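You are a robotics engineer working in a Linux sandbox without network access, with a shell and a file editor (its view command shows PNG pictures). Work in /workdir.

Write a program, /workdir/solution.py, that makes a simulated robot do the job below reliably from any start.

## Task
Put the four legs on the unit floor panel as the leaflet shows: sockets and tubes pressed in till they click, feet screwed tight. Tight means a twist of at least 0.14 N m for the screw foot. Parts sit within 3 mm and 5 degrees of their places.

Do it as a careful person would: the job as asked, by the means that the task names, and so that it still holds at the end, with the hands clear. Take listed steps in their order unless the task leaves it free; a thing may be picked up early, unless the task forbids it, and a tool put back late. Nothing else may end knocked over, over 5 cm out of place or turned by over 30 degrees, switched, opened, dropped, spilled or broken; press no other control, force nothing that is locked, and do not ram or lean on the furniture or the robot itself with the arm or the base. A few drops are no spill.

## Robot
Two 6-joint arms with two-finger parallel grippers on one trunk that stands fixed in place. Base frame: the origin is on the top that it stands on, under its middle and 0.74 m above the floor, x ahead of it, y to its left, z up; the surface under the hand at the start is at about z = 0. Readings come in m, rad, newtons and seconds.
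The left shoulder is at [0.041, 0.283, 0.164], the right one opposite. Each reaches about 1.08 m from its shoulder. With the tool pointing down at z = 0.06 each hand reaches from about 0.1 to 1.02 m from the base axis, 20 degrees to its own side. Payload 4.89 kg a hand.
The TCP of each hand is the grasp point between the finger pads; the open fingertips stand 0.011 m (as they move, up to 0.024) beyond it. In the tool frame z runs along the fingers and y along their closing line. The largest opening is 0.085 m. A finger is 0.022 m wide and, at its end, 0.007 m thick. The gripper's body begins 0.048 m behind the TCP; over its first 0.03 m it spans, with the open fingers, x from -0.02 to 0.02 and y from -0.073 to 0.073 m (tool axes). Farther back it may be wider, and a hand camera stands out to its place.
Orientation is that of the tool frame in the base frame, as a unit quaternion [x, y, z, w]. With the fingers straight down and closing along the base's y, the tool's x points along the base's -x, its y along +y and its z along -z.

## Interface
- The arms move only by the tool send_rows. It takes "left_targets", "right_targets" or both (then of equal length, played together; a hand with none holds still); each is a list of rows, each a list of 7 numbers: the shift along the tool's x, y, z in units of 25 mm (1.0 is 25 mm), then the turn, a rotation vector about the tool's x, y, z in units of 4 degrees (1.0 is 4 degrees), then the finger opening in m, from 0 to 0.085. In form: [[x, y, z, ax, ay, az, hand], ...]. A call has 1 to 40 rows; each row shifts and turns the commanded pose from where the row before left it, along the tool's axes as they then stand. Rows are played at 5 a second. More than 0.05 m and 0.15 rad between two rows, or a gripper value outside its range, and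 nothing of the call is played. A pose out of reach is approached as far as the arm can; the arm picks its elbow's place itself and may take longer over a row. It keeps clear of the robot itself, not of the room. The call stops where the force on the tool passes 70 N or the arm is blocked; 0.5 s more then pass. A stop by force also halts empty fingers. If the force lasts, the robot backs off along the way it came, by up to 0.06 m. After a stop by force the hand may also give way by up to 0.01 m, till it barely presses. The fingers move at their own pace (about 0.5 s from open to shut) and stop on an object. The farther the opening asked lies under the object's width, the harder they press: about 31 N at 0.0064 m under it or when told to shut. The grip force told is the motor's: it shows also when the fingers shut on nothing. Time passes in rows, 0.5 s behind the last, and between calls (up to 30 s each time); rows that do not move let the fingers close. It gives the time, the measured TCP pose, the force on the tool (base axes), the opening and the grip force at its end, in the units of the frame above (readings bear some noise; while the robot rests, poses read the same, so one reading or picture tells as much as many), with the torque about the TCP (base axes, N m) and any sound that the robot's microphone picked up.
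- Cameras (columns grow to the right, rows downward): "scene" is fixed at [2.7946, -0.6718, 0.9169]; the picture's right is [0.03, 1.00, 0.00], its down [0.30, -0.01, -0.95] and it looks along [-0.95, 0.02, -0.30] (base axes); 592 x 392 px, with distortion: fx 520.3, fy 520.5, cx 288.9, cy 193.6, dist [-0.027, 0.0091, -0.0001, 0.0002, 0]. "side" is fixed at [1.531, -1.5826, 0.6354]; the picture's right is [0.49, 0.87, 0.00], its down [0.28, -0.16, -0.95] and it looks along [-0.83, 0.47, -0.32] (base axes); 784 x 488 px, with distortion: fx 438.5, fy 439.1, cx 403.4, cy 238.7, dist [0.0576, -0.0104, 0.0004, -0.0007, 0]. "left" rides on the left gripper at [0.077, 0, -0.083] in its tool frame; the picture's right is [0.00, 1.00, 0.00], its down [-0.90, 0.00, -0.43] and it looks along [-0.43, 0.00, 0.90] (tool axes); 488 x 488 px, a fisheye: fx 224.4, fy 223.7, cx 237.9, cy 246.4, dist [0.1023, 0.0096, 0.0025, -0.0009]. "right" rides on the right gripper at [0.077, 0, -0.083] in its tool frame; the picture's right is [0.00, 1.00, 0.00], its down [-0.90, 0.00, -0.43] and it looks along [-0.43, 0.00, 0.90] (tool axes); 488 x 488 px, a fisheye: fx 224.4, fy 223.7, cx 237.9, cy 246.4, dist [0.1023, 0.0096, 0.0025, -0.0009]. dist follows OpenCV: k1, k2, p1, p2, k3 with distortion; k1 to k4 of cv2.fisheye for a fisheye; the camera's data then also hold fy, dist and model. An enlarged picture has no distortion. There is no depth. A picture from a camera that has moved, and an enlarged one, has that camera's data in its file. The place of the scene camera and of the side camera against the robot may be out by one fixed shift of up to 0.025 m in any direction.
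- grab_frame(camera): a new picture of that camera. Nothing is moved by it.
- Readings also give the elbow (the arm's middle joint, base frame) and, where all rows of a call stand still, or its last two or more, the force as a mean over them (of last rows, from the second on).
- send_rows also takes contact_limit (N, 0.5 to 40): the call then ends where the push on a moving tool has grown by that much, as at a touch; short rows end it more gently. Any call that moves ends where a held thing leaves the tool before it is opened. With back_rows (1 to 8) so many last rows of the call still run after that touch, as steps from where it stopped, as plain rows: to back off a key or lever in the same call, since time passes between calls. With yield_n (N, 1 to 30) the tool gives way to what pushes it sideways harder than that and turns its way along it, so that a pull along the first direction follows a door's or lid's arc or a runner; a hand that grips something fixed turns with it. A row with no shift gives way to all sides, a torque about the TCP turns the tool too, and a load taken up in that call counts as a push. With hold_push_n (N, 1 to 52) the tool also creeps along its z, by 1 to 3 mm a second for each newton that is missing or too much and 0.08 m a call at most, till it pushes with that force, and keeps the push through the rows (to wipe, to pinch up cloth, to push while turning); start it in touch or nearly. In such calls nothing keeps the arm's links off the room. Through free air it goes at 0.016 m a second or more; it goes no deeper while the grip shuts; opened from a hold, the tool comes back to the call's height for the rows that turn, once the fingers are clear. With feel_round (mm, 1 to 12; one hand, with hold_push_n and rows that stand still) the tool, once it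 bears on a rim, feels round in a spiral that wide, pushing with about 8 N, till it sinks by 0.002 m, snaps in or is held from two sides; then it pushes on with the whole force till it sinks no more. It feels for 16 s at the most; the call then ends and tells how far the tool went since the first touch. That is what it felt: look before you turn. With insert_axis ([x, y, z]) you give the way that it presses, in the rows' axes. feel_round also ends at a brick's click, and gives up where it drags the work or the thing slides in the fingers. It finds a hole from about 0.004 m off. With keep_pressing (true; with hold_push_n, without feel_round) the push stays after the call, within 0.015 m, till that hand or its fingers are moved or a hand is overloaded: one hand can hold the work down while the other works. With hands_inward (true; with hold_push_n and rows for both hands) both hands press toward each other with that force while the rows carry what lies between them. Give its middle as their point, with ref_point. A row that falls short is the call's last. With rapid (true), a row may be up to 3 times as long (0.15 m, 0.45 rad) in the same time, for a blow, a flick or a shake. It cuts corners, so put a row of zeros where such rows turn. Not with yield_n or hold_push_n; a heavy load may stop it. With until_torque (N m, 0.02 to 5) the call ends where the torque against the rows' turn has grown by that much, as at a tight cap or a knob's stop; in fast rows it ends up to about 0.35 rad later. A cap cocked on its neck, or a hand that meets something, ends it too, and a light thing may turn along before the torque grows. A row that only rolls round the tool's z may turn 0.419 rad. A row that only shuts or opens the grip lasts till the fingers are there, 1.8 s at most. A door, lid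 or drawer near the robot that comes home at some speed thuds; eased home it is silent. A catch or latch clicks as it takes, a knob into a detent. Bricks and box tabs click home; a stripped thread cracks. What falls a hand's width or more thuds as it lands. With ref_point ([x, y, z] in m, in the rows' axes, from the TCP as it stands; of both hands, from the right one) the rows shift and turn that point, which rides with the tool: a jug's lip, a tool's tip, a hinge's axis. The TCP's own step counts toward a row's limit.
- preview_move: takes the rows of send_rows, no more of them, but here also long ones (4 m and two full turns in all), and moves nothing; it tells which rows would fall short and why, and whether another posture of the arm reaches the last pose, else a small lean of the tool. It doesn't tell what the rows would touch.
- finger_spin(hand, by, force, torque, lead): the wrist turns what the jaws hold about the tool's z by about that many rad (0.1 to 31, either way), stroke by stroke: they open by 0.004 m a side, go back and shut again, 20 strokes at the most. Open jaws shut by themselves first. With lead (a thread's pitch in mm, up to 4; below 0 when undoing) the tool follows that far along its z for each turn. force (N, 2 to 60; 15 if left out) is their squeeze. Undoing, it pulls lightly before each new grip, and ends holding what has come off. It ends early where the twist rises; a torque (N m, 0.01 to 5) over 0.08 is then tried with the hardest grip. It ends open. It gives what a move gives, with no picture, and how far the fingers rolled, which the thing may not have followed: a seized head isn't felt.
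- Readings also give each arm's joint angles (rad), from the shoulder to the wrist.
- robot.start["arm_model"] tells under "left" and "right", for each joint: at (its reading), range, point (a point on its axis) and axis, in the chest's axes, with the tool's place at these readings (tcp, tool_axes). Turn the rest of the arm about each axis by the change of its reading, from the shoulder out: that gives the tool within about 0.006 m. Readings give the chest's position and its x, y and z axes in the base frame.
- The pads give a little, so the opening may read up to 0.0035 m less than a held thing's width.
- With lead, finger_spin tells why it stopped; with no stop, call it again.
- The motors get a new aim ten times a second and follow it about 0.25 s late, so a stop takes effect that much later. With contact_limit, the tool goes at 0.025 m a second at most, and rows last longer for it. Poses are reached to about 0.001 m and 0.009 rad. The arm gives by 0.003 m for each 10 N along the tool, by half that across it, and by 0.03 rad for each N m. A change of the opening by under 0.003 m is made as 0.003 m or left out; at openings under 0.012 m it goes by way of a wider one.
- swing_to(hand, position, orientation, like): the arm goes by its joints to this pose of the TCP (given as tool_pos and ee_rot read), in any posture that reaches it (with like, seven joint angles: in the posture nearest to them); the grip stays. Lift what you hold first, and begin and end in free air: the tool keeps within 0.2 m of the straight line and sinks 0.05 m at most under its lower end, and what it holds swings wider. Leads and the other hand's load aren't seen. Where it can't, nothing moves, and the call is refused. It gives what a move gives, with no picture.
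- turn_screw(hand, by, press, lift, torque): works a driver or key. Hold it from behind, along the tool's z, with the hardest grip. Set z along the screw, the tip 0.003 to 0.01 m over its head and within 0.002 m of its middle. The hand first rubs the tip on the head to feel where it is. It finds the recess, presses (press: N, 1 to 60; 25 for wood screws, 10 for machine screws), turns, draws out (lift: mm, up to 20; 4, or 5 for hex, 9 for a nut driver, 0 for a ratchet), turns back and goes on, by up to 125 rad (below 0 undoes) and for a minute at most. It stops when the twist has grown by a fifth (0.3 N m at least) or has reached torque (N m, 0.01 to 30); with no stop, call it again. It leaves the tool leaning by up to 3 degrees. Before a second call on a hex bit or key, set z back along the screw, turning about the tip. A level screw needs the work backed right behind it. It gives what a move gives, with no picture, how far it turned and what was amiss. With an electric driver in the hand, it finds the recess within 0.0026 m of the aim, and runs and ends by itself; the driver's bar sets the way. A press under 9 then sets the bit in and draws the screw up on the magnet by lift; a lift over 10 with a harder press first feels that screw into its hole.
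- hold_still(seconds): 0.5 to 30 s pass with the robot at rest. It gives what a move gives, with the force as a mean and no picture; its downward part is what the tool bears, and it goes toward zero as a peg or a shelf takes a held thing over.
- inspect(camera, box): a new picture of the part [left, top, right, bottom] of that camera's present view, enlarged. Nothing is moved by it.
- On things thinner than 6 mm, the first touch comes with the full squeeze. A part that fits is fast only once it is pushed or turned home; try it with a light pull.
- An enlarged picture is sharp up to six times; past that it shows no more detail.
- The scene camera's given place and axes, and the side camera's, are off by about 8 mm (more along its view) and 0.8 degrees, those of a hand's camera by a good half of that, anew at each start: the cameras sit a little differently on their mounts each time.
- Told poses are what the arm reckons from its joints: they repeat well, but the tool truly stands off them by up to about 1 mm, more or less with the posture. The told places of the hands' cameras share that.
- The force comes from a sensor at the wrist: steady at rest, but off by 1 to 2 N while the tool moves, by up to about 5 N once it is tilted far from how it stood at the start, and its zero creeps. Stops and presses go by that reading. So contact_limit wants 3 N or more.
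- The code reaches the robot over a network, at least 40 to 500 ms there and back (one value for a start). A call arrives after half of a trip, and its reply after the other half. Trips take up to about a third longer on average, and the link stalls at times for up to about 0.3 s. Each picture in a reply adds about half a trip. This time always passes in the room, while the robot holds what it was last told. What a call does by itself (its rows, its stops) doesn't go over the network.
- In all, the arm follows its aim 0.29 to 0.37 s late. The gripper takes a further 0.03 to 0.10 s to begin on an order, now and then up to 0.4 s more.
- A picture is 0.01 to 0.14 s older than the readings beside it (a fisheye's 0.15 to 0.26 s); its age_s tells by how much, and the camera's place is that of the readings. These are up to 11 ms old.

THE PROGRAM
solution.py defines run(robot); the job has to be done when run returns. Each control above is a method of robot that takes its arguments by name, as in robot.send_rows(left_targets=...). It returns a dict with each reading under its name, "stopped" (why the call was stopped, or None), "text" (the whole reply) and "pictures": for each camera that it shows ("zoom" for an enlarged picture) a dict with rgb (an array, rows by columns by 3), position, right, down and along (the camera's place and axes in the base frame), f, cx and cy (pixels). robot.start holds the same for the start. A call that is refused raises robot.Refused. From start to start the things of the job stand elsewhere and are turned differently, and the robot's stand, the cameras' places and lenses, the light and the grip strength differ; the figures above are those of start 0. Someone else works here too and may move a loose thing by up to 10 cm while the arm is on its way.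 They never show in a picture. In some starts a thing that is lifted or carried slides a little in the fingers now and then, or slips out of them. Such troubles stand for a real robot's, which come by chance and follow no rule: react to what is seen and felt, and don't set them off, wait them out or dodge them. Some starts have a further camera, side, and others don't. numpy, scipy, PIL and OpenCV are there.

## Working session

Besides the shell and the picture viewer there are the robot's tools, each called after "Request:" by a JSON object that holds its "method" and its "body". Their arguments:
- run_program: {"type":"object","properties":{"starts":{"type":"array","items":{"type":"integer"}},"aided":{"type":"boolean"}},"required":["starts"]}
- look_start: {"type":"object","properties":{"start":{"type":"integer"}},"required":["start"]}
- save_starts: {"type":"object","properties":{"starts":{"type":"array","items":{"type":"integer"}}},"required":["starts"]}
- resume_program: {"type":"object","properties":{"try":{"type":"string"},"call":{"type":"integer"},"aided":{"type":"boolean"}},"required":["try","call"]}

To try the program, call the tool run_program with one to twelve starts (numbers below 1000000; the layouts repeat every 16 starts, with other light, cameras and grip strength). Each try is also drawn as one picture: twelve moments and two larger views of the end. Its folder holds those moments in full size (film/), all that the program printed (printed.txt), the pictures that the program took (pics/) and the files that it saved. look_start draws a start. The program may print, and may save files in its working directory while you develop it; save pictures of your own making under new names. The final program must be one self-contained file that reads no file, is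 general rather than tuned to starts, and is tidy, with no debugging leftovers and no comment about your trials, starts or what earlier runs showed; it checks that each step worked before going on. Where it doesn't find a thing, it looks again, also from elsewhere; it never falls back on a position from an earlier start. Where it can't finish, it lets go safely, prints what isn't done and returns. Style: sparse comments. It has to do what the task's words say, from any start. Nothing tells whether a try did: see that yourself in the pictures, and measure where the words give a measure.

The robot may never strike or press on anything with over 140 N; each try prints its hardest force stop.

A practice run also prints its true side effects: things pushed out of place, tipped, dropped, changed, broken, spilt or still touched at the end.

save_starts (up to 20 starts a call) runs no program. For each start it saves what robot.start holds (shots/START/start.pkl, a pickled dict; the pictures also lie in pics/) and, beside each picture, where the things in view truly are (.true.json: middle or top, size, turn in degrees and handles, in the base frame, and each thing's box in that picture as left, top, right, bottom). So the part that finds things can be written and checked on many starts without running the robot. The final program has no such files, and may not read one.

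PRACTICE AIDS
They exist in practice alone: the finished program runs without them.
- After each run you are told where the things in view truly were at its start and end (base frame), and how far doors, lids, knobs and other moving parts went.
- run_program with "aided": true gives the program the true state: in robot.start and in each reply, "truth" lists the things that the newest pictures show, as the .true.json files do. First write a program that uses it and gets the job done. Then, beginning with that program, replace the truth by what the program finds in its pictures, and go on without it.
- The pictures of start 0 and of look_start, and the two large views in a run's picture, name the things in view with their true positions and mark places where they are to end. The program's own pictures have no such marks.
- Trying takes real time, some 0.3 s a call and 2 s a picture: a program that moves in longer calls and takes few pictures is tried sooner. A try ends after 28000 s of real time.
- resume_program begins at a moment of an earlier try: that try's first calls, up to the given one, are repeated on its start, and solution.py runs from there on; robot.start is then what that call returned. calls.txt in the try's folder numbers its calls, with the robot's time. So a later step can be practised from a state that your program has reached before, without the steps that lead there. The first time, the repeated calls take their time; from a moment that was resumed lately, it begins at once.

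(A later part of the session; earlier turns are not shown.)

```bash
cd /workdir && cat src/a_geometry.py src/b_things.py
```

```text
"""Fits the four legs (socket, tube, screw foot) to the unit floor panel.

A tool pose is [x, y, z, yaw, pitch, roll]; with all angles zero the fingers point down and
the hand's camera is on the robot's side of them.
"""
import itertools
from dataclasses import dataclass, replace
from functools import partial

import cv2
import numpy as np
from scipy import ndimage
from scipy.spatial.distance import cdist
from scipy.spatial.transform import Rotation

UP = np.array([0.0, 0.0, 1.0])
FLAT = np.array([1.0, 1.0, 0.0])


def unit(v):
    return v / (np.linalg.norm(v, axis=-1, keepdims=True) + 1e-12)


def dot(a, b):
    return np.sum(a * b, axis=-1)


def square_to(v):
    return np.linalg.svd([v])[2][1:]


def heading(angle):
    return np.stack([np.cos(angle), np.sin(angle), np.zeros_like(angle)], -1)


def turned(vectors, angle):
    return Rotation.from_rotvec(angle * UP).apply(vectors)


def wrapped(angle):
    return (angle + np.pi) % (2 * np.pi) - np.pi


def tool_axes(pose):
    return Rotation.from_euler("ZYX", np.asarray(pose)[..., 3:] * [1, -1, 1]).as_matrix() * [-1, 1, -1]


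def shifted(pose, by):
    return pose + np.r_[by, 0, 0, 0]


def balls(points, radius):
    return np.c_[np.reshape(points, (-1, 3)), np.full(np.size(points) // 3, radius)]


def swollen(body, by):
    return body + [0, 0, 0, by]


@dataclass(eq=False)
class Frame:
    origin: np.ndarray
    axes: np.ndarray

    @property
    def pose(self):
        m = self.axes * [-1, 1, -1]
        return np.r_[self.origin, np.arctan2([m[1, 0], m[2, 0], m[2, 1]], [m[0, 0], np.hypot(*m[2, 1:]), m[2, 2]])]

    @property
    def yaw(self):
        return np.arctan2(self.axes[1, 0], self.axes[0, 0])

    def placed(self, points):
        return self.origin + points @ self.axes.T

    def local(self, points):
        return (points - self.origin) @ self.axes

    def carrying(self, other):
        """A thing given in this frame, as it stands outside."""
        return replace(other, origin=self.placed(other.origin), axes=self.axes @ other.axes)

    def seeing(self, other):
        return replace(other, origin=self.local(other.origin), axes=self.axes.T @ other.axes)

    def nudged(self, shift, turn=(0, 0, 0)):
        return replace(self, origin=self.origin + shift, axes=Rotation.from_rotvec(turn).as_matrix() @ self.axes)


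# ---------------------------------------------------------------- the arms' shape

MIRROR = {"right": np.array([1.0, 1.0, 1.0]), "left": np.array([1.0, -1.0, 1.0])}
SHOULDER = np.array([0.06, -0.42, 0.164])
UPPER_ARM, FOREARM, WRIST_ASIDE, WRIST_AHEAD, HAND = 0.425, 0.392, 0.134, 0.1, 0.242
JOINTS_FROM = np.array([-2.9, -1.6, 0.1, -1.1, 0.2, -3.02])
JOINTS_TO = np.array([2.9, 1.8, 2.82, 4.7, 2.9, 3.02])
SPARE = np.array([0.1, 0.1, 0.2, 0.1, 0.1, 0.08])   # plans keep so far from those ends
MAST = balls(np.linspace([0.01, 0, 0.0], [-0.16, 0, 0.77], 40), 0.03)
PEDESTAL = {hand: balls(np.linspace(SHOULDER * FLAT, SHOULDER, 6) * m, 0.068) for hand, m in MIRROR.items()}
ROOT_BALLS = 21   # so many of an arm's balls make its shoulder and upper arm
WIDE_OPEN = 0.085


def joint_angles(hand, poses, spare=False):
    """Elbow-up joint angles of tool poses; NaN where the arm doesn't reach."""
    poses = np.atleast_2d(poses)
    axes = tool_axes(poses)
    x, z = axes[:, :, 0] * MIRROR[hand], axes[:, :, 2] * MIRROR[hand]
    wrist = poses[:, :3] * MIRROR[hand] - HAND * z - SHOULDER
    radius = np.hypot(wrist[:, 0], wrist[:, 1])
    with np.errstate(invalid="ignore", divide="ignore"):
        pan = wrapped(np.arctan2(wrist[:, 1], wrist[:, 0]) - np.arcsin(WRIST_ASIDE / radius))
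        ahead, aside = heading(pan), heading(pan + np.pi / 2)
        link = unit(np.cross(z, aside))
        out, high = dot(wrist - WRIST_AHEAD * link, ahead), dot(wrist - WRIST_AHEAD * link, UP)
        elbow = np.arccos((out**2 + high**2 - UPPER_ARM**2 - FOREARM**2) / (2 * UPPER_ARM * FOREARM))
        lift = np.arctan2(out, high) - np.arctan2(FOREARM * np.sin(elbow), UPPER_ARM + FOREARM * np.cos(elbow))
        bend = lift + elbow - np.arctan2(-link[:, 2], dot(link, ahead))
        spin = np.arctan2(-dot(x, np.cross(z, link)), -dot(x, link))
        q = np.stack([pan, lift, elbow, bend, np.arccos(dot(z, aside)), spin], 1)
    within = np.all((q > JOINTS_FROM + spare * SPARE) & (q < JOINTS_TO - spare * SPARE), 1)
    q[~within | (radius < WRIST_ASIDE + 0.007 + 0.01 * spare)] = np.nan
    return q


def skeleton(hand, q):
    """The links (two ends and a radius each), the TCP and the tool's axes at joint angles."""
    q = np.atleast_2d(q)
    aside = heading(q[:, 0] + np.pi / 2)

    def way(angle):
        return np.sin(angle)[:, None] * heading(q[:, 0]) + np.cos(angle)[:, None] * UP

    shoulder = SHOULDER + 0 * aside
    elbow = shoulder + UPPER_ARM * way(q[:, 1])
    end = elbow + FOREARM * way(q[:, 1] + q[:, 2])
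    link = way(q[:, 1] + q[:, 2] - q[:, 3] + np.pi / 2)
    wrist = end + WRIST_ASIDE * aside + WRIST_AHEAD * link
    z = np.cross(aside, link) * np.sin(q[:, 4:5]) + aside * np.cos(q[:, 4:5])
    x = -link * np.cos(q[:, 5:]) - np.cross(z, link) * np.sin(q[:, 5:])
    links = [(shoulder + 0.04 * aside, shoulder + 0.16 * aside, 0.06, 5),
             (shoulder + 0.138 * aside, elbow + 0.138 * aside, 0.052, 16),
             (elbow + 0.01 * aside, elbow + 0.147 * aside, 0.058, 5),
             (elbow, end, 0.04, 14),
             (end - 0.013 * aside, end + WRIST_ASIDE * aside, 0.042, 6),
             (wrist - 0.11 * link, wrist, 0.042, 5),
             (wrist - 0.02 * z, wrist + 0.135 * z, 0.043, 7)]
    m = MIRROR[hand]
    return ([(a * m, b * m, r, n) for a, b, r, n in links], (wrist + HAND * z) * m,
            np.stack([x * m, np.cross(z * m, x * m), z * m], -1))


def folded(pan, lift, spin=0.0):
    """Joint angles that hold the hand high and near the shoulder, fingers down."""
    return np.array([pan, lift, 1.2 - lift, 1.2, np.pi / 2, spin])


def tool_at(hand, q):
    _, tcp, axes = skeleton(hand, q)
    return Frame(tcp[0], axes[0])


def fingertip(opening):
    return 0.023 - 0.002 * (opening / 0.04) ** 2.3


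def gripper_balls(opening):
    """Fingers, linkage and camera in the tool's frame."""
    pad, tip = opening / 2 + 0.005, fingertip(opening) - 0.006
    side = np.vstack([balls([[x, pad, z] for x in (-0.006, 0.006) for z in np.linspace(tip, tip - 0.03, 5)], 0.006),
                      balls([[x, pad + 0.008, tip - 0.042] for x in (-0.007, 0.007)], 0.012),
                      balls([[0, 0.7 * pad + 0.022, -0.055], [0, 0.4 * pad + 0.035, -0.08], [0, 0.02, -0.068]], 0.02)])
    return np.vstack([side, side * [1, -1, 1, 1], [[0.08, 0, -0.098, 0.026], [0.05, 0, -0.12, 0.025]]])


def arm_balls(hand, q, carried):
    """The arm and what rides on its tool as balls: one array of [x, y, z, radius] for each q."""
    links, tcp, axes = skeleton(hand, q)
    centres = [np.linspace(a, b, n, axis=1) for a, b, _, n in links]
    centres.append(tcp[:, None] + np.einsum("nij,kj->nki", axes, carried[:, :3]))
    radii = np.concatenate([np.full(n, r) for _, _, r, n in links] + [carried[:, 3]])
    return np.dstack([np.concatenate(centres, 1), np.tile(radii, (len(tcp), 1))])


def gap(body, obstacles):
    return (cdist(body[:, :3], obstacles[:, :3]) - obstacles[:, 3] - body[:, 3:]).min()


# ---------------------------------------------------------------- the things on the bench
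# In its own frame, each gives its outline (points, tangents, ways to the brighter side) and
# samples (points inside it, points around it); balls() is its bulk where it stands.

RED, BLUE = 0, 2
WHITE_ON_WOOD, GREY_ON_WOOD = np.float32([[0, 0, 1], [3.1, 0, -1.42]])   # mixes of the colours that show an edge best


@dataclass(frozen=True)
class Kind:
    """A part's shape and heights; lengths along it count from the end that goes in."""
    name: str
    profile: tuple   # cylinders: radius, from, to
    width: float     # between the fingers
    held_from: float  # how far down it the fingers go
    sunk: float      # how much of it the parts board hides
    stored: float    # height of its lower end on the parts board
    mouth: float     # height of the rim that it enters
    home: float      # height of its lower end when fitted


SOCKET = Kind("socket", ((0.006, 0, 0.012), (0.029, 0.012, 0.015), (0.021, 0.015, 0.042)),
              width=0.042, held_from=0.021, sunk=0.012, stored=0.011, mouth=0.018, home=0.006)
TUBE = Kind("tube", ((0.016, 0, 0.1),),
            width=0.032, held_from=0.052, sunk=0, stored=0.009, mouth=0.048, home=0.024)
FOOT = Kind("foot", ((0.011, 0, 0.034), (0.0255, 0.034, 0.048)),
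            width=0.054, held_from=0.036, sunk=0.034, stored=0.013, mouth=0.124, home=0.092)
KINDS = (SOCKET, TUBE, FOOT)


def ring(count):
    return heading(np.arange(count) * 2 * np.pi / count)


def grid(*axes):
    return np.array(list(itertools.product(*axes)))


def border(corners, spacing):
    points, tangents = [], []
    for a, b in zip(corners, np.roll(corners, -1, 0)):
        points.append(np.linspace(a, b, int(np.linalg.norm(b - a) / spacing))[1:-1])
        tangents.append(np.tile(unit(b - a), (len(points[-1]), 1)))
    return np.vstack(points), np.vstack(tangents), corners.mean(0) - np.vstack(points)


class Panel(Frame):
    tone = WHITE_ON_WOOD
    half, top, bore = np.array([0.132, 0.141, 0]), 0.018 * UP, 0.007
    square = np.array([[1, 1, 0], [-1, 1, 0], [-1, -1, 0], [1, -1, 0]])
    holes = square * [0.09, 0.095, 0] + top
    edge = border(square * half + top, 0.008)[0]

    def outline(self, eye):
        out = np.tile(ring(16), (4, 1))
        rims = np.repeat(self.holes, 16, 0) + self.bore * out, np.cross(UP, out), out
        return map(np.vstack, zip(border(self.square * self.half + self.top, 0.008), rims))

    def samples(self):
        spread = np.linspace(-0.92, 0.92, 9)
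        around = border(self.square * (self.half + 0.014) + self.top, 0.02)[0]
        return grid(spread, spread, [0]) * self.half + self.top, np.vstack([around] + 3 * [self.holes])


def piercing(plate, eye, points):
    """For the line from the eye through each point: how far along it meets a flat convex plate; NaN if it doesn't."""
    normal = unit(np.cross(plate[1] - plate[0], plate[2] - plate[1]))
    share = dot(plate[0] - eye, normal) / (dot(points - eye, normal) + 1e-12)
    inward = unit(np.cross(normal, np.roll(plate, -1, 0) - plate))
    depths = (eye + share[..., None] * (points - eye)) @ inward.T - dot(plate, inward)
    return np.where((share > 0) & (depths.min(-1) > -0.012), share, np.nan)


@dataclass(eq=False)
class Stand(Frame):
    """The leaflet, or a sign like it: a leaning sheet on a base, with two ribs behind it."""
    doubt: float = 0.004   # how far off its place may be
    tone = WHITE_ON_WOOD
    corners = np.array([[-0.211, -0.096, 0.004], [0.211, -0.096, 0.004], [0.211, 0.056, 0.265], [-0.211, 0.056, 0.265]])
    base = np.array([[-0.211, -0.096, 0.004], [0.211, -0.096, 0.004], [0.211, 0.096, 0.004], [-0.211, 0.096, 0.004]])
    ribs = np.array([[[x, -0.096, 0], [x, 0.096, 0], [x, 0.056, 0.26]] for x in (-0.14, 0.14)])
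    sides = corners[[1, 3]] - corners[0]
    normal = unit(np.cross(*sides))

    def sheet(self, along, up):
        return self.corners[0] + grid(along, up) @ self.sides

    def covers(self, eye, points):
        """Which of the points it hides from the eye; all in its own frame."""
        return np.any([piercing(plate, eye, points) < 1 for plate in (self.corners, *self.ribs)], 0)

    def outline(self, eye):
        pieces = []
        for plate, other in itertools.permutations([self.corners, self.base]):
            points, tangents, inward = border(plate, 0.012)
            beyond = points - 0.03 * unit(inward)
            free = np.isnan([piercing(behind, eye, beyond) for behind in (other, *self.ribs)]).all(0)
            pieces.append((points[free], tangents[free], inward[free]))
        return map(np.vstack, zip(*pieces))

    def samples(self):
        around = [self.sheet([-0.06, 1.06], np.linspace(0.15, 1, 6)), self.sheet(np.linspace(0, 1, 9), [1.08])]
        return self.sheet(np.linspace(0.03, 0.97, 9), np.linspace(0.15, 0.95, 6)), np.vstack(around)

    def balls(self):
        ribs = [np.linspace(*rib[1:], 12) for rib in self.ribs]
        sheet = self.sheet(np.linspace(0, 1, 22), np.linspace(0, 1, 14))
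        return balls(self.placed(np.vstack([sheet, *ribs])), self.doubt)

    def way_to(self, goal):
        shift, turn = goal.origin - self.origin, wrapped(goal.yaw - self.yaw) * UP
        return [self.nudged(share * shift, share * turn) for share in np.linspace(0, 1, 7)]


@dataclass(eq=False)
class Part(Frame):
    kind: Kind
    sunk: float = 0.0
    fallen: bool = False
    tone = GREY_ON_WOOD

    @property
    def profile(self):
        return [cylinder for cylinder in self.kind.profile if cylinder[2] > self.sunk]

    @property
    def length(self):
        return self.kind.profile[-1][2]

    @property
    def middle(self):
        return self.placed(self.length / 2 * UP)

    @property
    def bottom(self):
        steep, flat = self.axes[2, 2], np.hypot(*self.axes[2, :2])
        return self.origin[2] + min(z * steep - radius * flat for radius, *ends in self.profile for z in ends)

    def covers(self, eye, points):
        """Which lines from the eye through the points meet the part; all in its own frame."""
        rays = points - eye
        nearest = -dot(eye * FLAT, rays) / (dot(rays * FLAT, rays) + 1e-12)
        met = np.zeros(nearest.shape, bool)
        for radius, low, high in self.profile:
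            ends = np.sort([(z - eye[2]) / (rays[..., 2] + 1e-12) for z in (low, high)], 0)
            met |= np.linalg.norm((eye + np.clip(nearest, *ends)[..., None] * rays) * FLAT, axis=-1) < radius
        return met

    def outline(self, eye):
        pieces = []
        for radius, low, high in self.profile:
            out = ring(int(2000 * radius))
            pieces += [(radius * out + z * UP, np.cross(UP, out), radius * out + (z - (low + high) / 2) * UP)
                       for z in (low, high)]
            heights = np.arange(low + 0.002, high, 0.003)[:, None] * UP
            if np.hypot(*eye[:2]) > radius:
                aside = np.arctan2(eye[1], eye[0]) + np.arccos(radius / np.hypot(*eye[:2])) * np.array([-1, 1])
                pieces += [(radius * side + heights, UP + 0 * heights, side + 0 * heights) for side in heading(aside)]
        points, tangents, out = map(np.vstack, zip(*pieces))
        across = unit(np.cross(points - eye, tangents))
        free = ~self.covers(eye, points + 0.0003 * across * np.sign(dot(across, out))[:, None])
        return points[free], tangents[free], out[free]

    def samples(self):
        hoops = [(radius, z) for radius, low, high in self.profile
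                 for z in np.linspace(low, high, int((high - low) / 0.025) + 3)[1:-1]]
        widest = max(hoops)[0]
        around = [((radius + widest) / 2 + 0.009, z) for radius, z in hoops]
        around += [(hoops[0][0] / 2, self.sunk - 0.012), (hoops[-1][0] / 2, self.length + 0.012)]
        return (np.vstack([(radius - 0.004) * ring(8) + z * UP for radius, z in hoops]),
                np.vstack([radius * ring(8) + z * UP for radius, z in around]))

    def balls(self):
        hoops = [(radius - 0.006) * ring(int(400 * radius)) + z * UP for radius, low, high in self.profile
                 for z in np.linspace(max(low + 0.006, high - 0.1), high - 0.006, int((high - low) / 0.02) + 1)]
        return balls(self.placed(np.vstack(hoops)), 0.006)


class Blob(Frame):
    """Anything of about a part's size."""

    def samples(self):
        return 0.01 * ring(6), 0.06 * ring(12)


def level(cls, yaw):
    return cls(np.zeros(3), Rotation.from_rotvec(yaw * UP).as_matrix())


def upright(kind, point, height):
    return Part(point * FLAT + height * UP, np.eye(3), kind, kind.sunk)


def block(parts, margin, height):
    """The top of a block that stands out beyond the parts on it by a margin, as a grid of points."""
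    middle, size, angle = cv2.minAreaRect(np.float32([part.origin[:2] for part in parts]))
    spans = [np.linspace(-half, half, int(half / 0.005)) for half in np.array(size) / 2 + margin]
    return [*middle, height] + turned(grid(*spans, [0]), np.radians(angle))


def tumbled(kind, tilts):
    """A fallen part, tilted by so many degrees in all directions, with its middle at the origin."""
    parts = [Part(np.zeros(3), Rotation.from_euler("ZY", [yaw, tilt]).as_matrix(), kind, fallen=True)
             for tilt in np.radians(tilts)
             for yaw in np.linspace(0, 2 * np.pi, 1 + int(17.5 * np.sin(tilt)), endpoint=False)]
    return [part.nudged(-part.middle) for part in parts]
```

```bash
cd /workdir && cat src/c_vision.py src/d_arm.py src/e_route.py
```

```text
# ---------------------------------------------------------------- seeing

class View:
    """A picture of a hand's camera; mount is how far that camera sits off its told place, in tool axes."""

    def __init__(self, picture, tool, mount, blockers):
        self.rgb = picture["rgb"].astype(np.float32)
        self.focal = np.array([picture["f"], picture.get("fy", picture["f"])])
        self.centre = np.array([picture["cx"], picture["cy"]])
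        self.lens = picture["dist"] if picture.get("model") == "fisheye" else None
        self.told = Frame(np.array(picture["position"]), np.array([picture[k] for k in ("right", "down", "along")]).T)
        self.tool, self.mount = tool, mount
        self.depth = np.full(self.rgb.shape[:2], 9, np.float32)
        if self.lens is not None:
            rows, columns = np.indices(self.depth.shape)
            self.depth[np.hypot(columns - self.centre[0], rows - self.centre[1]) > 1.2 * self.focal[0]] = 0
            self.depth[rows > self.centre[1] + 0.53 * self.focal[1]] = 0
        self.block(blockers)
        self.light = np.median(self.rgb[self.depth > 1], 0) + 1

    @property
    def camera(self):
        return self.told.nudged(self.tool @ self.mount[:3], self.tool @ self.mount[3:])

    def pixels(self, points):
        x, y, z = np.moveaxis(self.camera.local(points), -1, 0)
        off = np.hypot(x, y) + 1e-9
        angle = np.arctan2(off, z)
        if self.lens is None:
            out = np.tan(np.minimum(angle, 1.5))
        else:
            out = angle * np.polyval([*self.lens[::-1], 1], np.minimum(angle, 1.5) ** 2)
        return np.stack([x, y], -1) * (out / off)[..., None] * self.focal + self.centre

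    def block(self, blockers):
        """Notes what the given balls hide; the gripper's hide what is before them, too."""
        eye = self.camera.origin
        away = np.linalg.norm(blockers[:, :3] - eye, axis=1)
        ahead = (away > 1.2 * blockers[:, 3]) & (self.camera.local(blockers[:, :3])[:, 2] > 0)
        for ball, distance in zip(blockers[ahead], away[ahead]):
            radius = ball[3] / np.sqrt(1 - (ball[3] / distance) ** 2)
            rim = self.pixels(ball[:3] + radius * ring(12)[:, :2] @ square_to(ball[:3] - eye))
            shape = cv2.fillConvexPoly(np.zeros(self.depth.shape, np.uint8), rim.round().astype(np.int32), 1)
            np.minimum(self.depth, distance * (distance > 0.14), out=self.depth, where=shape > 0)

    def sample(self, image, points):
        """The image's values at rows of points, and which of those are in sight."""
        where = self.pixels(points).astype(np.float32)
        away = np.linalg.norm(points - self.camera.origin, axis=-1)
        seen = cv2.remap(self.depth, where, None, cv2.INTER_NEAREST) > away
        return cv2.remap(image, where, None, cv2.INTER_LINEAR), seen

    def whiteness(self):
        smooth = cv2.GaussianBlur(self.rgb, (0, 0), 1) + 5
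        tint = np.log(smooth[..., BLUE] / smooth[..., RED])
        wood = np.percentile(tint[self.depth > 1], 30)
        bright = smooth[..., BLUE] / min(self.light[BLUE], 110)
        return np.clip((tint - wood) / 0.12 - 1, 0, 1) * np.clip(bright / 0.3 - 3, 0, 1)

    def darkness(self):
        return np.clip((0.85 - self.rgb @ (GREY_ON_WOOD / self.light)) / 0.35, 0, 1)

    def edges(self, thing, reach, others=()):
        """Seeks the thing's outline within reach (pixels) of where it should be.

        Gives the outline's points, the pixels that a metre's shift moves them by, and how far off the
        picture's edge lies there (NaN where there is none).
        """
        eye = self.camera.origin
        points, tangents, brighter = thing.outline(thing.local(eye))
        points, tangents, brighter = thing.placed(points), tangents @ thing.axes.T, brighter @ thing.axes.T
        across = unit(np.cross(points - eye, tangents))
        across *= np.sign(dot(across, brighter))[:, None]
        pixel = np.linalg.norm(points - eye, axis=1, keepdims=True) / self.focal[0]
        offsets = np.arange(-reach - 2, reach + 2.1, 0.5)
        crossings = points[:, None] + offsets[:, None] * (pixel * across)[:, None]
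        values, seen = self.sample(self.rgb @ (thing.tone / self.light), crossings)
        free = seen[:, np.abs(offsets) < 3].all(1)
        for other in others:
            for side in -3, 3:
                free &= ~other.covers(other.local(eye), other.local(points + side * pixel * across))
        slope = ndimage.gaussian_filter1d(values, 1.2, axis=1, order=1)
        lit = np.maximum(values, 0.38)
        contrast = (lit[:, 8:] - lit[:, :-8]) / (lit[:, 8:] + lit[:, :-8])
        before, at, after = slope[:, 3:-5], slope[:, 4:-4], slope[:, 5:-3]
        peak = (at > before) & (at >= after) & (contrast > 0.09) & seen[:, 8:] & seen[:, :-8]
        best = np.arange(len(points)), np.argmax(peak * contrast * (1 - 0.5 * np.abs(offsets[4:-4]) / reach), 1)
        misses = offsets[4:-4] + 0.25 * (before - after) / np.minimum(before - 2 * at + after, -1e-6)
        return points[free], (across / pixel)[free], np.where(peak, misses, np.nan)[best][free]


def solved(slopes, misses, amounts, scale):
    """A robust least-squares step for amounts that are expected to be about 1 at most."""
    found = ~np.isnan(misses)
    slopes, misses, step = slopes[found], misses[found], np.zeros(len(amounts))
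    for _ in range(6):
        weighted = slopes.T / (1 + ((misses - slopes @ step) / scale) ** 2) ** 2
        step = np.linalg.solve(weighted @ slopes + np.eye(len(step)), weighted @ misses - amounts)
    return step


def twists(points, normals, centre):
    return np.c_[normals, np.cross(points - centre, normals)]


def fitted(thing, views, freedom, reaches, others=(), slack=1.0):
    """Moves the thing onto its outline in the views, by the twists that are freedom's columns.

    Gives the thing and the share of its outline that shows within slack pixels (NaN if out of sight).
    """
    amounts = np.zeros(freedom.shape[1])
    for reach in reaches:
        now = thing.nudged(*np.split(freedom @ amounts, 2))
        points, normals, misses = map(np.concatenate, zip(*(view.edges(now, reach, others) for view in views)))
        slopes = twists(points, normals, now.origin) @ freedom
        step = solved(slopes, misses, amounts, max(slack, reach / 2))
        amounts += step
    share = np.mean(np.abs(misses - slopes @ step) < slack) if len(misses) > 15 else np.nan
    return thing.nudged(*np.split(freedom @ amounts, 2)), share


def support(thing, views, others):
    """How many points of the thing's outline show, less twice those that don't."""
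    misses = np.concatenate([view.edges(thing, 2, others)[2] for view in views])
    return 3 * np.sum(np.abs(misses) < 1) - 2 * len(misses)


def right_way_up(tube, views):
    """A tube's outline is the same both ways up, so one that lies is told by the grooves near its top."""
    out, heights = ring(36), np.arange(0.02, 0.0801, 0.001)
    points, grooved = tube.placed(TUBE.width / 2 * out[:, None] + heights[:, None] * UP), np.zeros(len(heights))
    for view in views:
        values, seen = view.sample(np.log(view.rgb.mean(2) + 5), points)
        facing = seen.all(1) & (dot(out, unit(tube.local(view.camera.origin) * FLAT)) > 0.6)
        if facing.any():
            grooved += np.abs(ndimage.gaussian_filter1d(values[facing].mean(0), 1.5, order=2))
    if tube.axes[2, 2] > 0 if abs(tube.axes[2, 2]) > 0.6 else grooved[-24:].sum() > grooved[:24].sum():
        return tube
    return tube.nudged(tube.length * tube.axes[:, 2], np.pi * tube.axes[:, 0])


ON_THE_LEVEL = np.diag([0.02, 0.02, 0, 0, 0, 0.1])[:, [0, 1, 5]]
SIDEWAYS = np.diag([0.01, 0.01, 0, 0, 0, 0])[:, :2]
ANY_WAY = np.diag([0.01, 0.01, 0.01, 0.3, 0.3, 0.3])
UNTURNED = ANY_WAY[:, :3]


def calibrate(views, panel, others):
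    """Corrects the mount that the views share, from the panel's outline in them; gives the panel."""
    spread, amounts = np.repeat([0.005, 0.008], 3), np.zeros(9)
    for reach in 14, 10, 6, 4, 3, 2, 2:
        slopes, misses = [], []
        for view in views:
            points, normals, off = view.edges(panel.nudged(*np.split(ON_THE_LEVEL @ amounts[6:], 2)), reach, others)
            by_mount = twists(points, normals, view.camera.origin) @ np.kron(np.eye(2), view.tool) * -spread
            slopes.append(np.c_[by_mount, twists(points, normals, panel.origin) @ ON_THE_LEVEL])
            misses.append(off)
        amounts += solved(np.vstack(slopes), np.concatenate(misses), amounts, reach / 2)
        views[0].mount[:] = spread * amounts[:6]
    return panel.nudged(*np.split(ON_THE_LEVEL @ amounts[6:], 2))


CELL = np.array([0.005, 0.005, 0.01])
BENCH = np.array([0.375, 0, 0])   # the middle of all that the arms reach


class Hull:
    """How far the views agree that the room over a square of the bench is white, or dark."""

    def __init__(self, views, look, screens=(), middle=BENCH, half=0.85):
        self.images, self.screens, self.layers = [(view, look(view)) for view in views], screens, {}
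        span = CELL[0] * np.arange(-round(half / CELL[0]), round(half / CELL[0]) + 1)
        self.ground = middle * FLAT + np.stack(np.meshgrid(span, span, 0, indexing="ij"), -1)[:, :, 0]

    def sample(self, view, image, points):
        values, seen = view.sample(image, points)
        for screen in self.screens:
            seen &= ~screen.covers(screen.local(view.camera.origin), screen.local(points))
        return values, seen

    def shifted(self, i, j, k):
        if k not in self.layers:
            layer = self.ground + k * CELL[2] * UP
            values, seen = map(np.array, zip(*(self.sample(view, image, layer) for view, image in self.images)))
            agreed = ((values * seen).sum(0) + 0.25) / (seen.sum(0) + 0.5)
            self.layers[k] = np.pad(agreed.astype(np.float32) ** 2, 60, constant_values=0.25)
        return self.layers[k][60 + i:i - 60, 60 + j:j - 60]

    def match(self, shape):
        """How well a shape that stands at the origin would fit at each point of the ground."""
        inside, outside = ((shape.placed(points) / CELL).round().astype(int) for points in shape.samples())
        inside, outside = (sum(self.shifted(*cell) for cell in cells) / len(cells) for cells in (inside, outside))
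        return inside - outside

    def search(self, shapes, apart, count):
        """Moves the shape that fits best to each of the likeliest places."""
        matches, ground = np.array([self.match(shape).ravel() for shape in shapes]), self.ground.reshape(-1, 3)
        best = matches.max(0)
        for _ in range(count):
            at = best.argmax()
            yield shapes[matches[:, at].argmax()].nudged(ground[at])
            best[np.linalg.norm(ground - ground[at], axis=1) < apart] = -1

    def overlaid(self, parts, place, reach):
        """Gives each part where near the place its silhouette stands out best, with that contrast."""
        step, span = 0.004, np.arange(-28, 29)
        shifts = grid(*3 * [np.arange(-reach, reach + 0.001, 0.005)])
        contrasts = np.zeros((len(parts), len(shifts)))
        for view, image in self.images:
            eye = view.camera.origin - place
            across = square_to(eye)
            canvas = step * grid(span, span).reshape(len(span), -1, 2) @ across
            values, seen = self.sample(view, image, place + canvas)
            cells = (shifts @ across.T / (1 - shifts @ eye / (eye @ eye))[:, None] / step - span[0]).T
            for contrast, part in zip(contrasts, parts):
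                inside = part.covers(part.local(eye), part.local(canvas[11:-11, 11:-11]))
                around = ndimage.binary_dilation(inside, iterations=3) & ~inside
                template = (inside / inside.sum() - around / around.sum()) / len(self.images)
                contrast += ndimage.map_coordinates(cv2.filter2D((values - 0.5) * seen, -1, template), cells, order=1)
        return [(part.nudged(place + shifts[row.argmax()]), row.max()) for part, row in zip(parts, contrasts)]


# ---------------------------------------------------------------- moving an arm

class Trouble(Exception):
    """A step didn't go as planned."""


def steps(tcp, axes):
    """Shifts and turns from each pose to the next, in the tool's axes."""
    shift = np.einsum("nji,nj->ni", axes[:-1], np.diff(tcp, axis=0))
    return shift, Rotation.from_matrix(axes[:-1].transpose(0, 2, 1) @ axes[1:]).as_rotvec()


def sampled(hand, curve, stride):
    """Joint angles along curve(t), t from 0 to 1, one for each row of a call."""
    rough = curve(np.linspace(0, 1, 13)[:, None])
    if np.isnan(rough).any():
        return rough
    shift, turn = steps(*skeleton(hand, rough)[1:])
    rows = 12 * max(np.linalg.norm(shift, axis=1).max() / stride, np.linalg.norm(turn, axis=1).max() / 0.12)
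    return curve(np.linspace(0, 1, int(rows) + 2)[:, None])


def arc(hand, start, goal, stride=0.035):
    return sampled(hand, lambda t: start + t * (goal - start), stride)


def line(hand, start, goal, stride=0.025):
    change = goal - start
    pan, *_, spin = np.nan_to_num(np.diff(joint_angles(hand, [start, goal]), axis=0)[0])
    yaw = (pan - spin) * MIRROR[hand][1]
    change[3] = yaw + wrapped(change[3] - yaw)
    return sampled(hand, lambda t: joint_angles(hand, start + t * change), stride)


class Arm:
    def __init__(self, robot, hand):
        self.robot, self.hand = robot, hand
        self.opening = WIDE_OPEN
        self.held = None
        self.mount = np.zeros(6)
        self.clicks = 0
        self.read(robot.start)
        self.parked = self.balls()

    def read(self, reply):
        hand = self.hand
        self.tool = Frame(np.array(reply[hand + "_tool_pos"]), Rotation.from_quat(reply[hand + "_ee_rot"]).as_matrix())
        self.joints = np.delete(reply[hand + "_joint angles"], 2)
        self.width = reply[hand + "_gripper_width"]
        self.pull = -reply[hand + "_force"][2]
        self.twist = reply[hand + "_ft_torque"][2]
        self.stopped = reply["stopped"]
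        self.leaning, self.short = "leant on" in reply["text"], "out of reach" in reply["text"]
        self.clicks += "snap" in reply["text"]

    def carried(self):
        if self.held is None:
            return gripper_balls(self.opening)
        slid = self.held.nudged(-0.25 * self.held.length * self.held.axes[:, 2])
        return np.vstack([gripper_balls(self.width), self.held.balls(), slid.balls()])

    def balls(self):
        return arm_balls(self.hand, self.joints, gripper_balls(self.width))[0]

    def call(self, control, **arguments):
        try:
            self.read(control(**arguments))
        except self.robot.Refused as reason:
            raise Trouble(f"the {self.hand} arm refuses: {reason}") from None

    def send(self, rows, **options):
        rows = [[*map(float, row), self.opening] for row in rows]
        leant = self.leaning
        self.call(self.robot.send_rows, **{self.hand + "_targets": rows}, **options)
        if self.held and self.width < self.held.kind.width - 0.008:
            name, self.held = self.held.kind.name, None
            raise Trouble(f"the {name} has left the {self.hand} hand")
        if self.leaning and not leant:
            raise Trouble(f"the {self.hand} arm has met something")
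        if self.short or (self.stopped and not options):
            raise Trouble(f"the {self.hand} arm didn't get there: {self.stopped or 'out of reach'}")

    def follow(self, path, **options):
        if np.isnan(path).any():
            raise Trouble(f"out of the {self.hand} arm's reach")
        for first in range(1, len(path), 40):
            _, tcp, axes = skeleton(self.hand, path[first:first + 40])
            shift, turn = steps(np.vstack([self.tool.origin, tcp]), np.concatenate([[self.tool.axes], axes]))
            self.send(np.c_[shift / 0.025, np.degrees(turn) / 4], **options)
            if self.stopped:
                break

    def move(self, goal, stride=0.025, **options):
        self.follow(line(self.hand, self.tool.pose, goal.pose, stride), **options)

    def wait(self, rows=1, **options):
        self.send(np.zeros((rows, 6)), **options)

    def fingers(self, opening):
        self.opening = opening
        self.wait(2)

    def steady_twist(self):
        readings = []
        for _ in range(2):
            self.wait()
            readings.append(self.twist)
        return np.mean(readings)

    def roll(self, angle, step, **options):
        rows = int(np.ceil(abs(angle) / step))
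        self.send([[0, 0, 0, 0, 0, np.degrees(angle / rows) / 4]] * rows, **options)

    def stand_up(self):
        """Lifts the hand and draws the upper arm back, elbow up, without turning the shoulder."""
        pan, lift, *_, spin = self.joints
        if np.abs(joint_angles(self.hand, self.tool.pose) - self.joints).max() < 0.1:
            self.move(self.tool.nudged(max(0.4 - self.tool.origin[2], 0) * UP))
            self.follow(arc(self.hand, self.joints, folded(pan, np.clip(lift - 0.2, -0.8, -0.2), spin)))
            return
        for lift, elbow in (-0.7, 0.9), (-0.7, 1.6):
            goal = np.array([pan, lift, elbow, lift + elbow, np.pi / 2, spin])
            for q in np.linspace(self.joints, goal, 4)[1:]:
                tool = tool_at(self.hand, q)
                self.call(self.robot.swing_to, hand=self.hand, like=np.insert(q, 2, 0).tolist(),
                          position=tool.origin.tolist(), orientation=Rotation.from_matrix(tool.axes).as_quat().tolist())


def aimed(hand, wrist, target):
    """Joint angles that keep the wrist where it is and point the fingers at the target."""
    way = unit(target - wrist)
    yaw, pitch = np.arctan2(way[1], way[0]), np.arccos(-way[2])
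    tcp = wrist + HAND * way
    q = joint_angles(hand, [[*tcp, yaw, pitch, 0], [*tcp, yaw + np.pi, -pitch, 0]], spare=True)
    return q[np.argmin(np.nan_to_num(np.abs(q[:, 5]), nan=9))]


# ---------------------------------------------------------------- finding a free way

DICE = np.random.default_rng(0)
DRAWN_IN = (-0.6, -0.3, -0.9)   # angles of the upper arm at which it may swing past a stand


def clearance(hand, q, carried, obstacles):
    """The narrowest gap to the obstacles, the bench and the arm itself at each q; -1 where out of reach."""
    q = np.atleast_2d(q)
    out = np.full(len(q), -1.0)
    reached = ~np.isnan(q[:, 0])
    if reached.any():
        bodies = arm_balls(hand, q[reached], carried)
        floor = np.where(bodies[..., 3] > 0.015, 0.02, -0.01)   # only fingers and parts go down among the boards
        itself = [gap(body[-len(carried):], np.vstack([body[:ROOT_BALLS], PEDESTAL[hand]])) - 0.017 for body in bodies]
        beside = [gap(body, obstacles) for body in bodies]
        out[reached] = np.min([beside, (bodies[..., 2] - bodies[..., 3] - floor).min(1), itself], 0)
    return out


def swing(hand, pan, obstacles):
    """From where to where the drawn-in arm can swing, starting at this angle of its shoulder."""
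    pans = np.arange(-3, 3.01, 0.1)
    rooms = [clearance(hand, [folded(angle, lift) for angle in pans], gripper_balls(0), obstacles) for lift in DRAWN_IN]
    shut = pans[np.max(rooms, 0) < 0.006]
    return np.max(shut[shut < pan], initial=-np.pi), np.min(shut[shut > pan], initial=np.pi)


def raised(hand, pose, height):
    """The pose lifted to a height, and drawn in as far as the reach asks."""
    inward = unit((SHOULDER * MIRROR[hand] - pose[:3]) * FLAT)
    poses = np.array([shifted(pose, max(height - pose[2], 0) * UP + by * inward) for by in np.arange(0, 0.3, 0.02)])
    return poses[np.argmax(~np.isnan(joint_angles(hand, poses, spare=True)[:, 0]))]


def route(hand, start, goal, carried, obstacles, loaded=False):
    """The lowest roomy way between two poses, else the least narrow one, as a list of joint paths; or None."""
    stride = 0.02 if loaded else 0.035
    ends = clearance(hand, joint_angles(hand, [start, goal]), carried, obstacles)
    roomy, narrowest = np.minimum([0.02, 0.005], ends.min() - 0.003)

    def ways():
        yield [line(hand, start, goal, stride)]
        for height in max(start[2], goal[2]) + np.array([0, 0.02, 0.04, 0.07, 0.11, 0.16, 0.22, 0.3]):
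            a, b = raised(hand, start, height), raised(hand, goal, height)
            qa, qb = joint_angles(hand, [a, b])
            up, down = line(hand, start, a, stride), line(hand, b, goal, stride)
            yield [up, line(hand, a, b, stride), down]
            yield [up, arc(hand, qa, qb, stride), down]
        for lift in DRAWN_IN:
            stops = [qa, folded(qa[0], lift, qa[5]), folded(qb[0], lift, qb[5]), qb]
            yield [up] + [arc(hand, p, q, stride) for p, q in itertools.pairwise(stops)] + [down]
        for n in range(300):
            a, b = (raised(hand, pose, pose[2] + DICE.choice([0, 0.05, 0.12])) for pose in (start, goal))
            qa, qb = joint_angles(hand, [a, b])
            via = qa + DICE.random() * (qb - qa) + DICE.normal(size=6) * (0.15 + n / 800)
            if np.abs(joint_angles(hand, tool_at(hand, np.nan_to_num(via)).pose, spare=True) - via).max() < 0.01:
                up, down = line(hand, start, a, stride), line(hand, b, goal, stride)
                yield [up, arc(hand, qa, via, stride), arc(hand, via, qb, stride), down]

    if ends.min() < -0.5:
        return None
    best = None
    for legs in ways():
        path = np.vstack(legs)
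        smooth = np.abs(np.diff(path, axis=0)).max() < 0.6
        if smooth and skeleton(hand, path)[1][:, 2].min() > min(start[2], goal[2], 0.2) - 0.01:
            room = clearance(hand, path, carried, obstacles).min()
            if room > narrowest:
                best, narrowest = [leg for leg in legs if np.ptp(leg, axis=0).max() > 1e-4], room
            if room > roomy:
                break
    return best
```

```bash
cd /workdir && cat src/g_plan.py
```

```text
# ---------------------------------------------------------------- choosing hand and grip

SPINS = np.radians(np.arange(0, 360, 15))
LEANS = np.radians([0, 15, 25, 35, 45, 60])
TURNING_LEANS = np.radians([45, -45, 70, -70, 90, -90, 120, -120, 135, -135, 180])
ROOM = 0.022        # the fingers open so much wider than a part
STAND_OFF = 0.07    # a part is aimed from so far above its hole
LOOK_FROM = 0.1     # and looked at from so far before it is taken
CARRY = 0.07        # the height of its lowest point on the way
TCP = Frame(np.zeros(3), np.eye(3))


def grip(kind, lean, along=0.0):
    """The tool in a part's frame."""
    axes = tool_axes([0, 0, 0, 0, lean, 0])
    corner = 0.008 * abs(np.cos(lean)) + 0.011 * abs(np.sin(lean))
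    pad = kind.held_from + corner if abs(lean) < 2 else kind.profile[-1][2] - corner - 0.003
    return Frame((pad + along) * UP - (fingertip(kind.width) - 0.008) * axes[:, 2], axes)


def stand_grips():
    """The tool in a stand's frame, pinching the sheet at an upper corner."""
    along, up = unit(Stand.sides)
    for corner, slant, flip in itertools.product(Stand.corners[2:], np.radians([20, 30, 40, 50, 65]), (1, -1)):
        outward = np.sign(corner[0]) * along
        y, z = flip * Stand.normal, -np.cos(slant) * up - np.sin(slant) * outward
        yield Frame(corner - 0.02 * (up + outward) - 0.012 * z, np.stack([np.cross(y, z), y, z], 1))


def spun(part, angle):
    return part.nudged(0, angle * part.axes[:, 2])


def backed(tool, by):
    return tool.nudged(-by * tool.axes[:, 2])


def lift(part):
    return max(CARRY - part.bottom, 0.035) * UP


def opening_for(part):
    return part.kind.width + (ROOM / 2 if part.fallen and part.kind is TUBE else ROOM)


def likeness(tool, other):
    off = tool.seeing(other)
    return np.exp(10 * (np.abs(np.diag(off.axes)).sum() - 3) - np.sum((off.origin / 0.015) ** 2))


def effort(arm, choices, opening, obstacles, pans, least=0.008):
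    """For each choice (a list of tool frames) a cost for how tight, far and tilted it is, and the wrist's spin."""
    q = joint_angles(arm.hand, [tool.pose for choice in choices for tool in choice], spare=True)
    tilt = np.arccos(np.clip([-choice[0].axes[2, 2] for choice in choices], -1, 1))
    q[np.repeat(tilt > 1.25, len(choices[0])) | (q[:, 0] < pans[0]) | (q[:, 0] > pans[1])] = np.nan
    room = clearance(arm.hand, q, gripper_balls(opening), obstacles).reshape(len(choices), -1).min(1)
    elbow, spin = np.nan_to_num(q[::len(choices[0]), [2, 5]].T)
    costs = 30 * np.maximum(0.025 - room, 0) + np.maximum(0.9 - elbow, 0) + 0.05 * spin**2 + 2 * tilt**2
    return np.where(room > least, costs + 500 * np.maximum(0.008 - room, 0), np.inf), spin


@dataclass
class Plan:
    part: Part
    cost: float = np.inf
    arm: Arm = None
    spin: float = 0.0
    lean: float = 0.0
    along: float = 0.0
    hole: int = 0
    attempts: int = 0

    @property
    def tool(self):
        return spun(self.part, self.spin).carrying(grip(self.part.kind, self.lean, self.along))


class Planner(Bench):
    def __init__(self, robot):
        super().__init__(robot)
        self.working = self.arms[0]
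        self.failed_grips, self.swings = [], {}

    def surroundings(self, arm, but=()):
        return self.obstacles(arm, but, once_parked=True)

    def pans(self, arm):
        """How far the stands let the shoulder turn."""
        key = arm, arm.joints[0], *self.stands
        if key not in self.swings:
            self.swings[key] = swing(arm.hand, arm.joints[0], np.vstack([stand.balls() for stand in self.stands]))
        return self.swings[key]

    def ground(self, part):
        """What a part lies on and beside, set low, since the fingertips may go down till they touch it."""
        span = np.arange(-0.06, 0.061, 0.01)
        points = part.middle * FLAT + grid(span, span, [0])
        on_panel = np.all(np.abs(self.panel.local(points)) <= Panel.half + UP, 1)
        points[:, 2] = np.maximum(part.bottom, Panel.top[2] * on_panel)
        points = np.vstack([points, *self.relief])
        return balls(points[np.linalg.norm(points - part.middle, axis=1) < 0.15] - 0.022 * UP, 0.01)

    def taking(self, arm, part, lean, along=0.0, instead_of=None):
        tools = [spun(part, spin).carrying(grip(part.kind, lean, along)) for spin in SPINS]
        choices = [[tool, backed(tool, 0.04), backed(tool, LOOK_FROM), tool.nudged(lift(part))] for tool in tools]
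        obstacles = np.vstack([self.surroundings(arm, but=[part, instead_of])] + [self.ground(part)] * part.fallen)
        least = 0.004 if part.fallen else 0.008
        costs, spins = effort(arm, choices, opening_for(part), obstacles, self.pans(arm), least)
        for failed in self.failed_grips:
            costs += [3 * likeness(failed, tool) for tool in tools]
        return costs, spins

    def putting(self, arm, kind, hole, held_by, but=()):
        tools = [spun(upright(kind, self.hole(hole), kind.home), spin).carrying(held_by) for spin in SPINS]
        above = (kind.mouth - kind.home + STAND_OFF) * UP
        choices = [[tool, backed(tool, STAND_OFF), tool.nudged(above)] for tool in tools]
        costs, spins = effort(arm, choices, kind.width + ROOM, self.surroundings(arm, but), self.pans(arm))
        others = [part for part in self.loose if part not in but]
        taken = any(np.linalg.norm((part.middle - self.hole(hole)) * FLAT) < 0.035 for part in others)
        return costs + (np.inf if taken else 0), spins

    def plans(self, kind):
        """One plan for each loose part of a kind, each to a hole of its own, with as little lean as will do."""
        parts, holes = [part for part in self.loose if part.kind is kind], self.open_holes(kind)
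        fallen = [part for part in parts if part.fallen]
        best = {(part, hole): Plan(part) for part in parts for hole in holes}
        for size in LEANS:
            for arm, lean in itertools.product(self.arms, {-size, size}):
                puts = {hole: self.putting(arm, kind, hole, grip(kind, lean), but=fallen) for hole in holes}
                extra = 0.3 * (lean > 0) + 0.3 * (arm is not self.working)
                for part in parts:
                    take, take_spin = self.taking(arm, part, lean)
                    for hole, (put, put_spin) in puts.items():
                        costs = take + (put + 0.05 * np.abs(take_spin[:, None] - put_spin)).min(1) + extra
                        costs += 2 * np.sum((part.middle - self.hole(hole))[:2] ** 2)
                        if costs.min() < best[part, hole].cost:
                            best[part, hole] = Plan(part, costs.min(), arm, SPINS[costs.argmin()], lean, hole=hole)
            orders = itertools.permutations(holes, len(parts))
            matches = ([best[pair] for pair in zip(parts, order)] for order in orders)
            plans = min(matches, key=lambda plans: sum(min(plan.cost, 100) for plan in plans))
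            if all(plan.arm for plan in plans) and not fallen:
                break
        return plans

    def turning(self, part):
        """How to take a part that lies badly, and how to lay it down so that it can be fitted from there.

        Where one such move won't do, the first brings it into the open.
        """
        def cheapest(place, arm, lean, along=0.0):
            costs = self.taking(arm, place, lean, along, instead_of=part)[0]
            return Plan(place, costs.min(), arm, SPINS[costs.argmin()], lean, along)

        def fits(arm, lean):
            puts = (self.putting(arm, kind, hole, grip(kind, lean), but=[part]) for hole in self.open_holes(kind))
            return any(costs.min() < np.inf for costs, _ in puts)

        kind, under = part.kind, part.middle * FLAT + part.bottom * UP
        fitting = [(arm, lean) for arm in self.arms for lean in np.radians([45, -45]) if fits(arm, lean)]
        grips = itertools.product(self.arms, TURNING_LEANS, (0, -0.024, -0.045, 0.022) if kind is TUBE else [0])
        takes = [cheapest(part, *way) for way in grips if way[2] == 0 or abs(way[1]) < 2]
        takes = sorted((take for take in takes if take.cost < np.inf), key=lambda take: take.cost)[:6]
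        others = np.vstack([MAST, *(thing.balls() for thing in self.stands + self.parts() if thing is not part)])
        flats = [self.panel.placed(Panel.top), *self.racks]
        options = []
        for n, spot in enumerate([*flats, under, *(under + 0.06 * ring(4))] if takes else []):
            detour = 20 + n if n < len(flats) and np.linalg.norm(spot - under) > 0.04 else np.inf
            for laid in (way.nudged(spot - way.bottom * UP) for way in tumbled(kind, [90, 180])):
                if gap(laid.balls(), np.vstack([others, self.ground(laid)])) > 0.005:
                    later = min([detour, *(cheapest(laid, *way).cost for way in fitting)])
                    lays = [(take, cheapest(laid, take.arm, take.lean, take.along)) for take in takes if later < np.inf]
                    options += [(take.cost + lay.cost + later, take, lay) for take, lay in lays if lay.cost < np.inf]
            if any(cost < 8 for cost, *_ in options):
                break
        return min(options, key=lambda option: option[0], default=(0, None, None))[1:]

    def sliding(self, stand, goal):
        """The arm and the grip with most room to slide a stand to the goal, or None."""
        def room(arm, held_by):
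            rooms = []
            for now in stand.way_to(goal):
                tool, sheet = now.carrying(held_by), now.balls()
                beyond_grip = sheet[np.linalg.norm(sheet[:, :3] - tool.origin, axis=1) > 0.07]
                obstacles = np.vstack([self.surroundings(arm, but=[stand]), beyond_grip])
                q = joint_angles(arm.hand, [tool.pose, backed(tool, STAND_OFF).pose], spare=True)
                rooms.append(clearance(arm.hand, q, gripper_balls(2 * ROOM), obstacles).min())
                rooms.append(gap(sheet, self.other(arm).parked) + 0.003)
            return min(rooms)

        best = max(itertools.product(self.arms, stand_grips()), key=lambda choice: room(*choice))
        return best if room(*best) > 0.008 else None

    def out_of_reach(self):
        return sum(not plan.arm for kind in KINDS for plan in self.plans(kind))

    def making_room(self):
        """Which stand to slide where, along its sheet, to bring most parts within reach; or None."""
        fewest, best = self.out_of_reach(), None
        fixed = [MAST, *PEDESTAL.values(), balls(self.panel.placed(Panel.edge), 0)]
        fixed += [balls(part.middle * FLAT, 0.06) for part in self.loose]
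        for by, (n, stand) in itertools.product([0.09, -0.09, 0.18, -0.18, 0.24, -0.24], enumerate(self.stands[:])):
            goal = stand.nudged(stand.axes @ [by, 0.1 * abs(by), 0])
            others = [other.balls() for other in self.stands if other is not stand]
            if fewest and gap(goal.balls(), np.vstack(fixed + others)) > 0.005 and self.sliding(stand, goal):
                self.stands[n] = replace(goal, doubt=0.014)
                count = self.out_of_reach()
                self.stands[n] = stand
                if count < fewest:
                    fewest, best = count, (n, goal)
        return best
```

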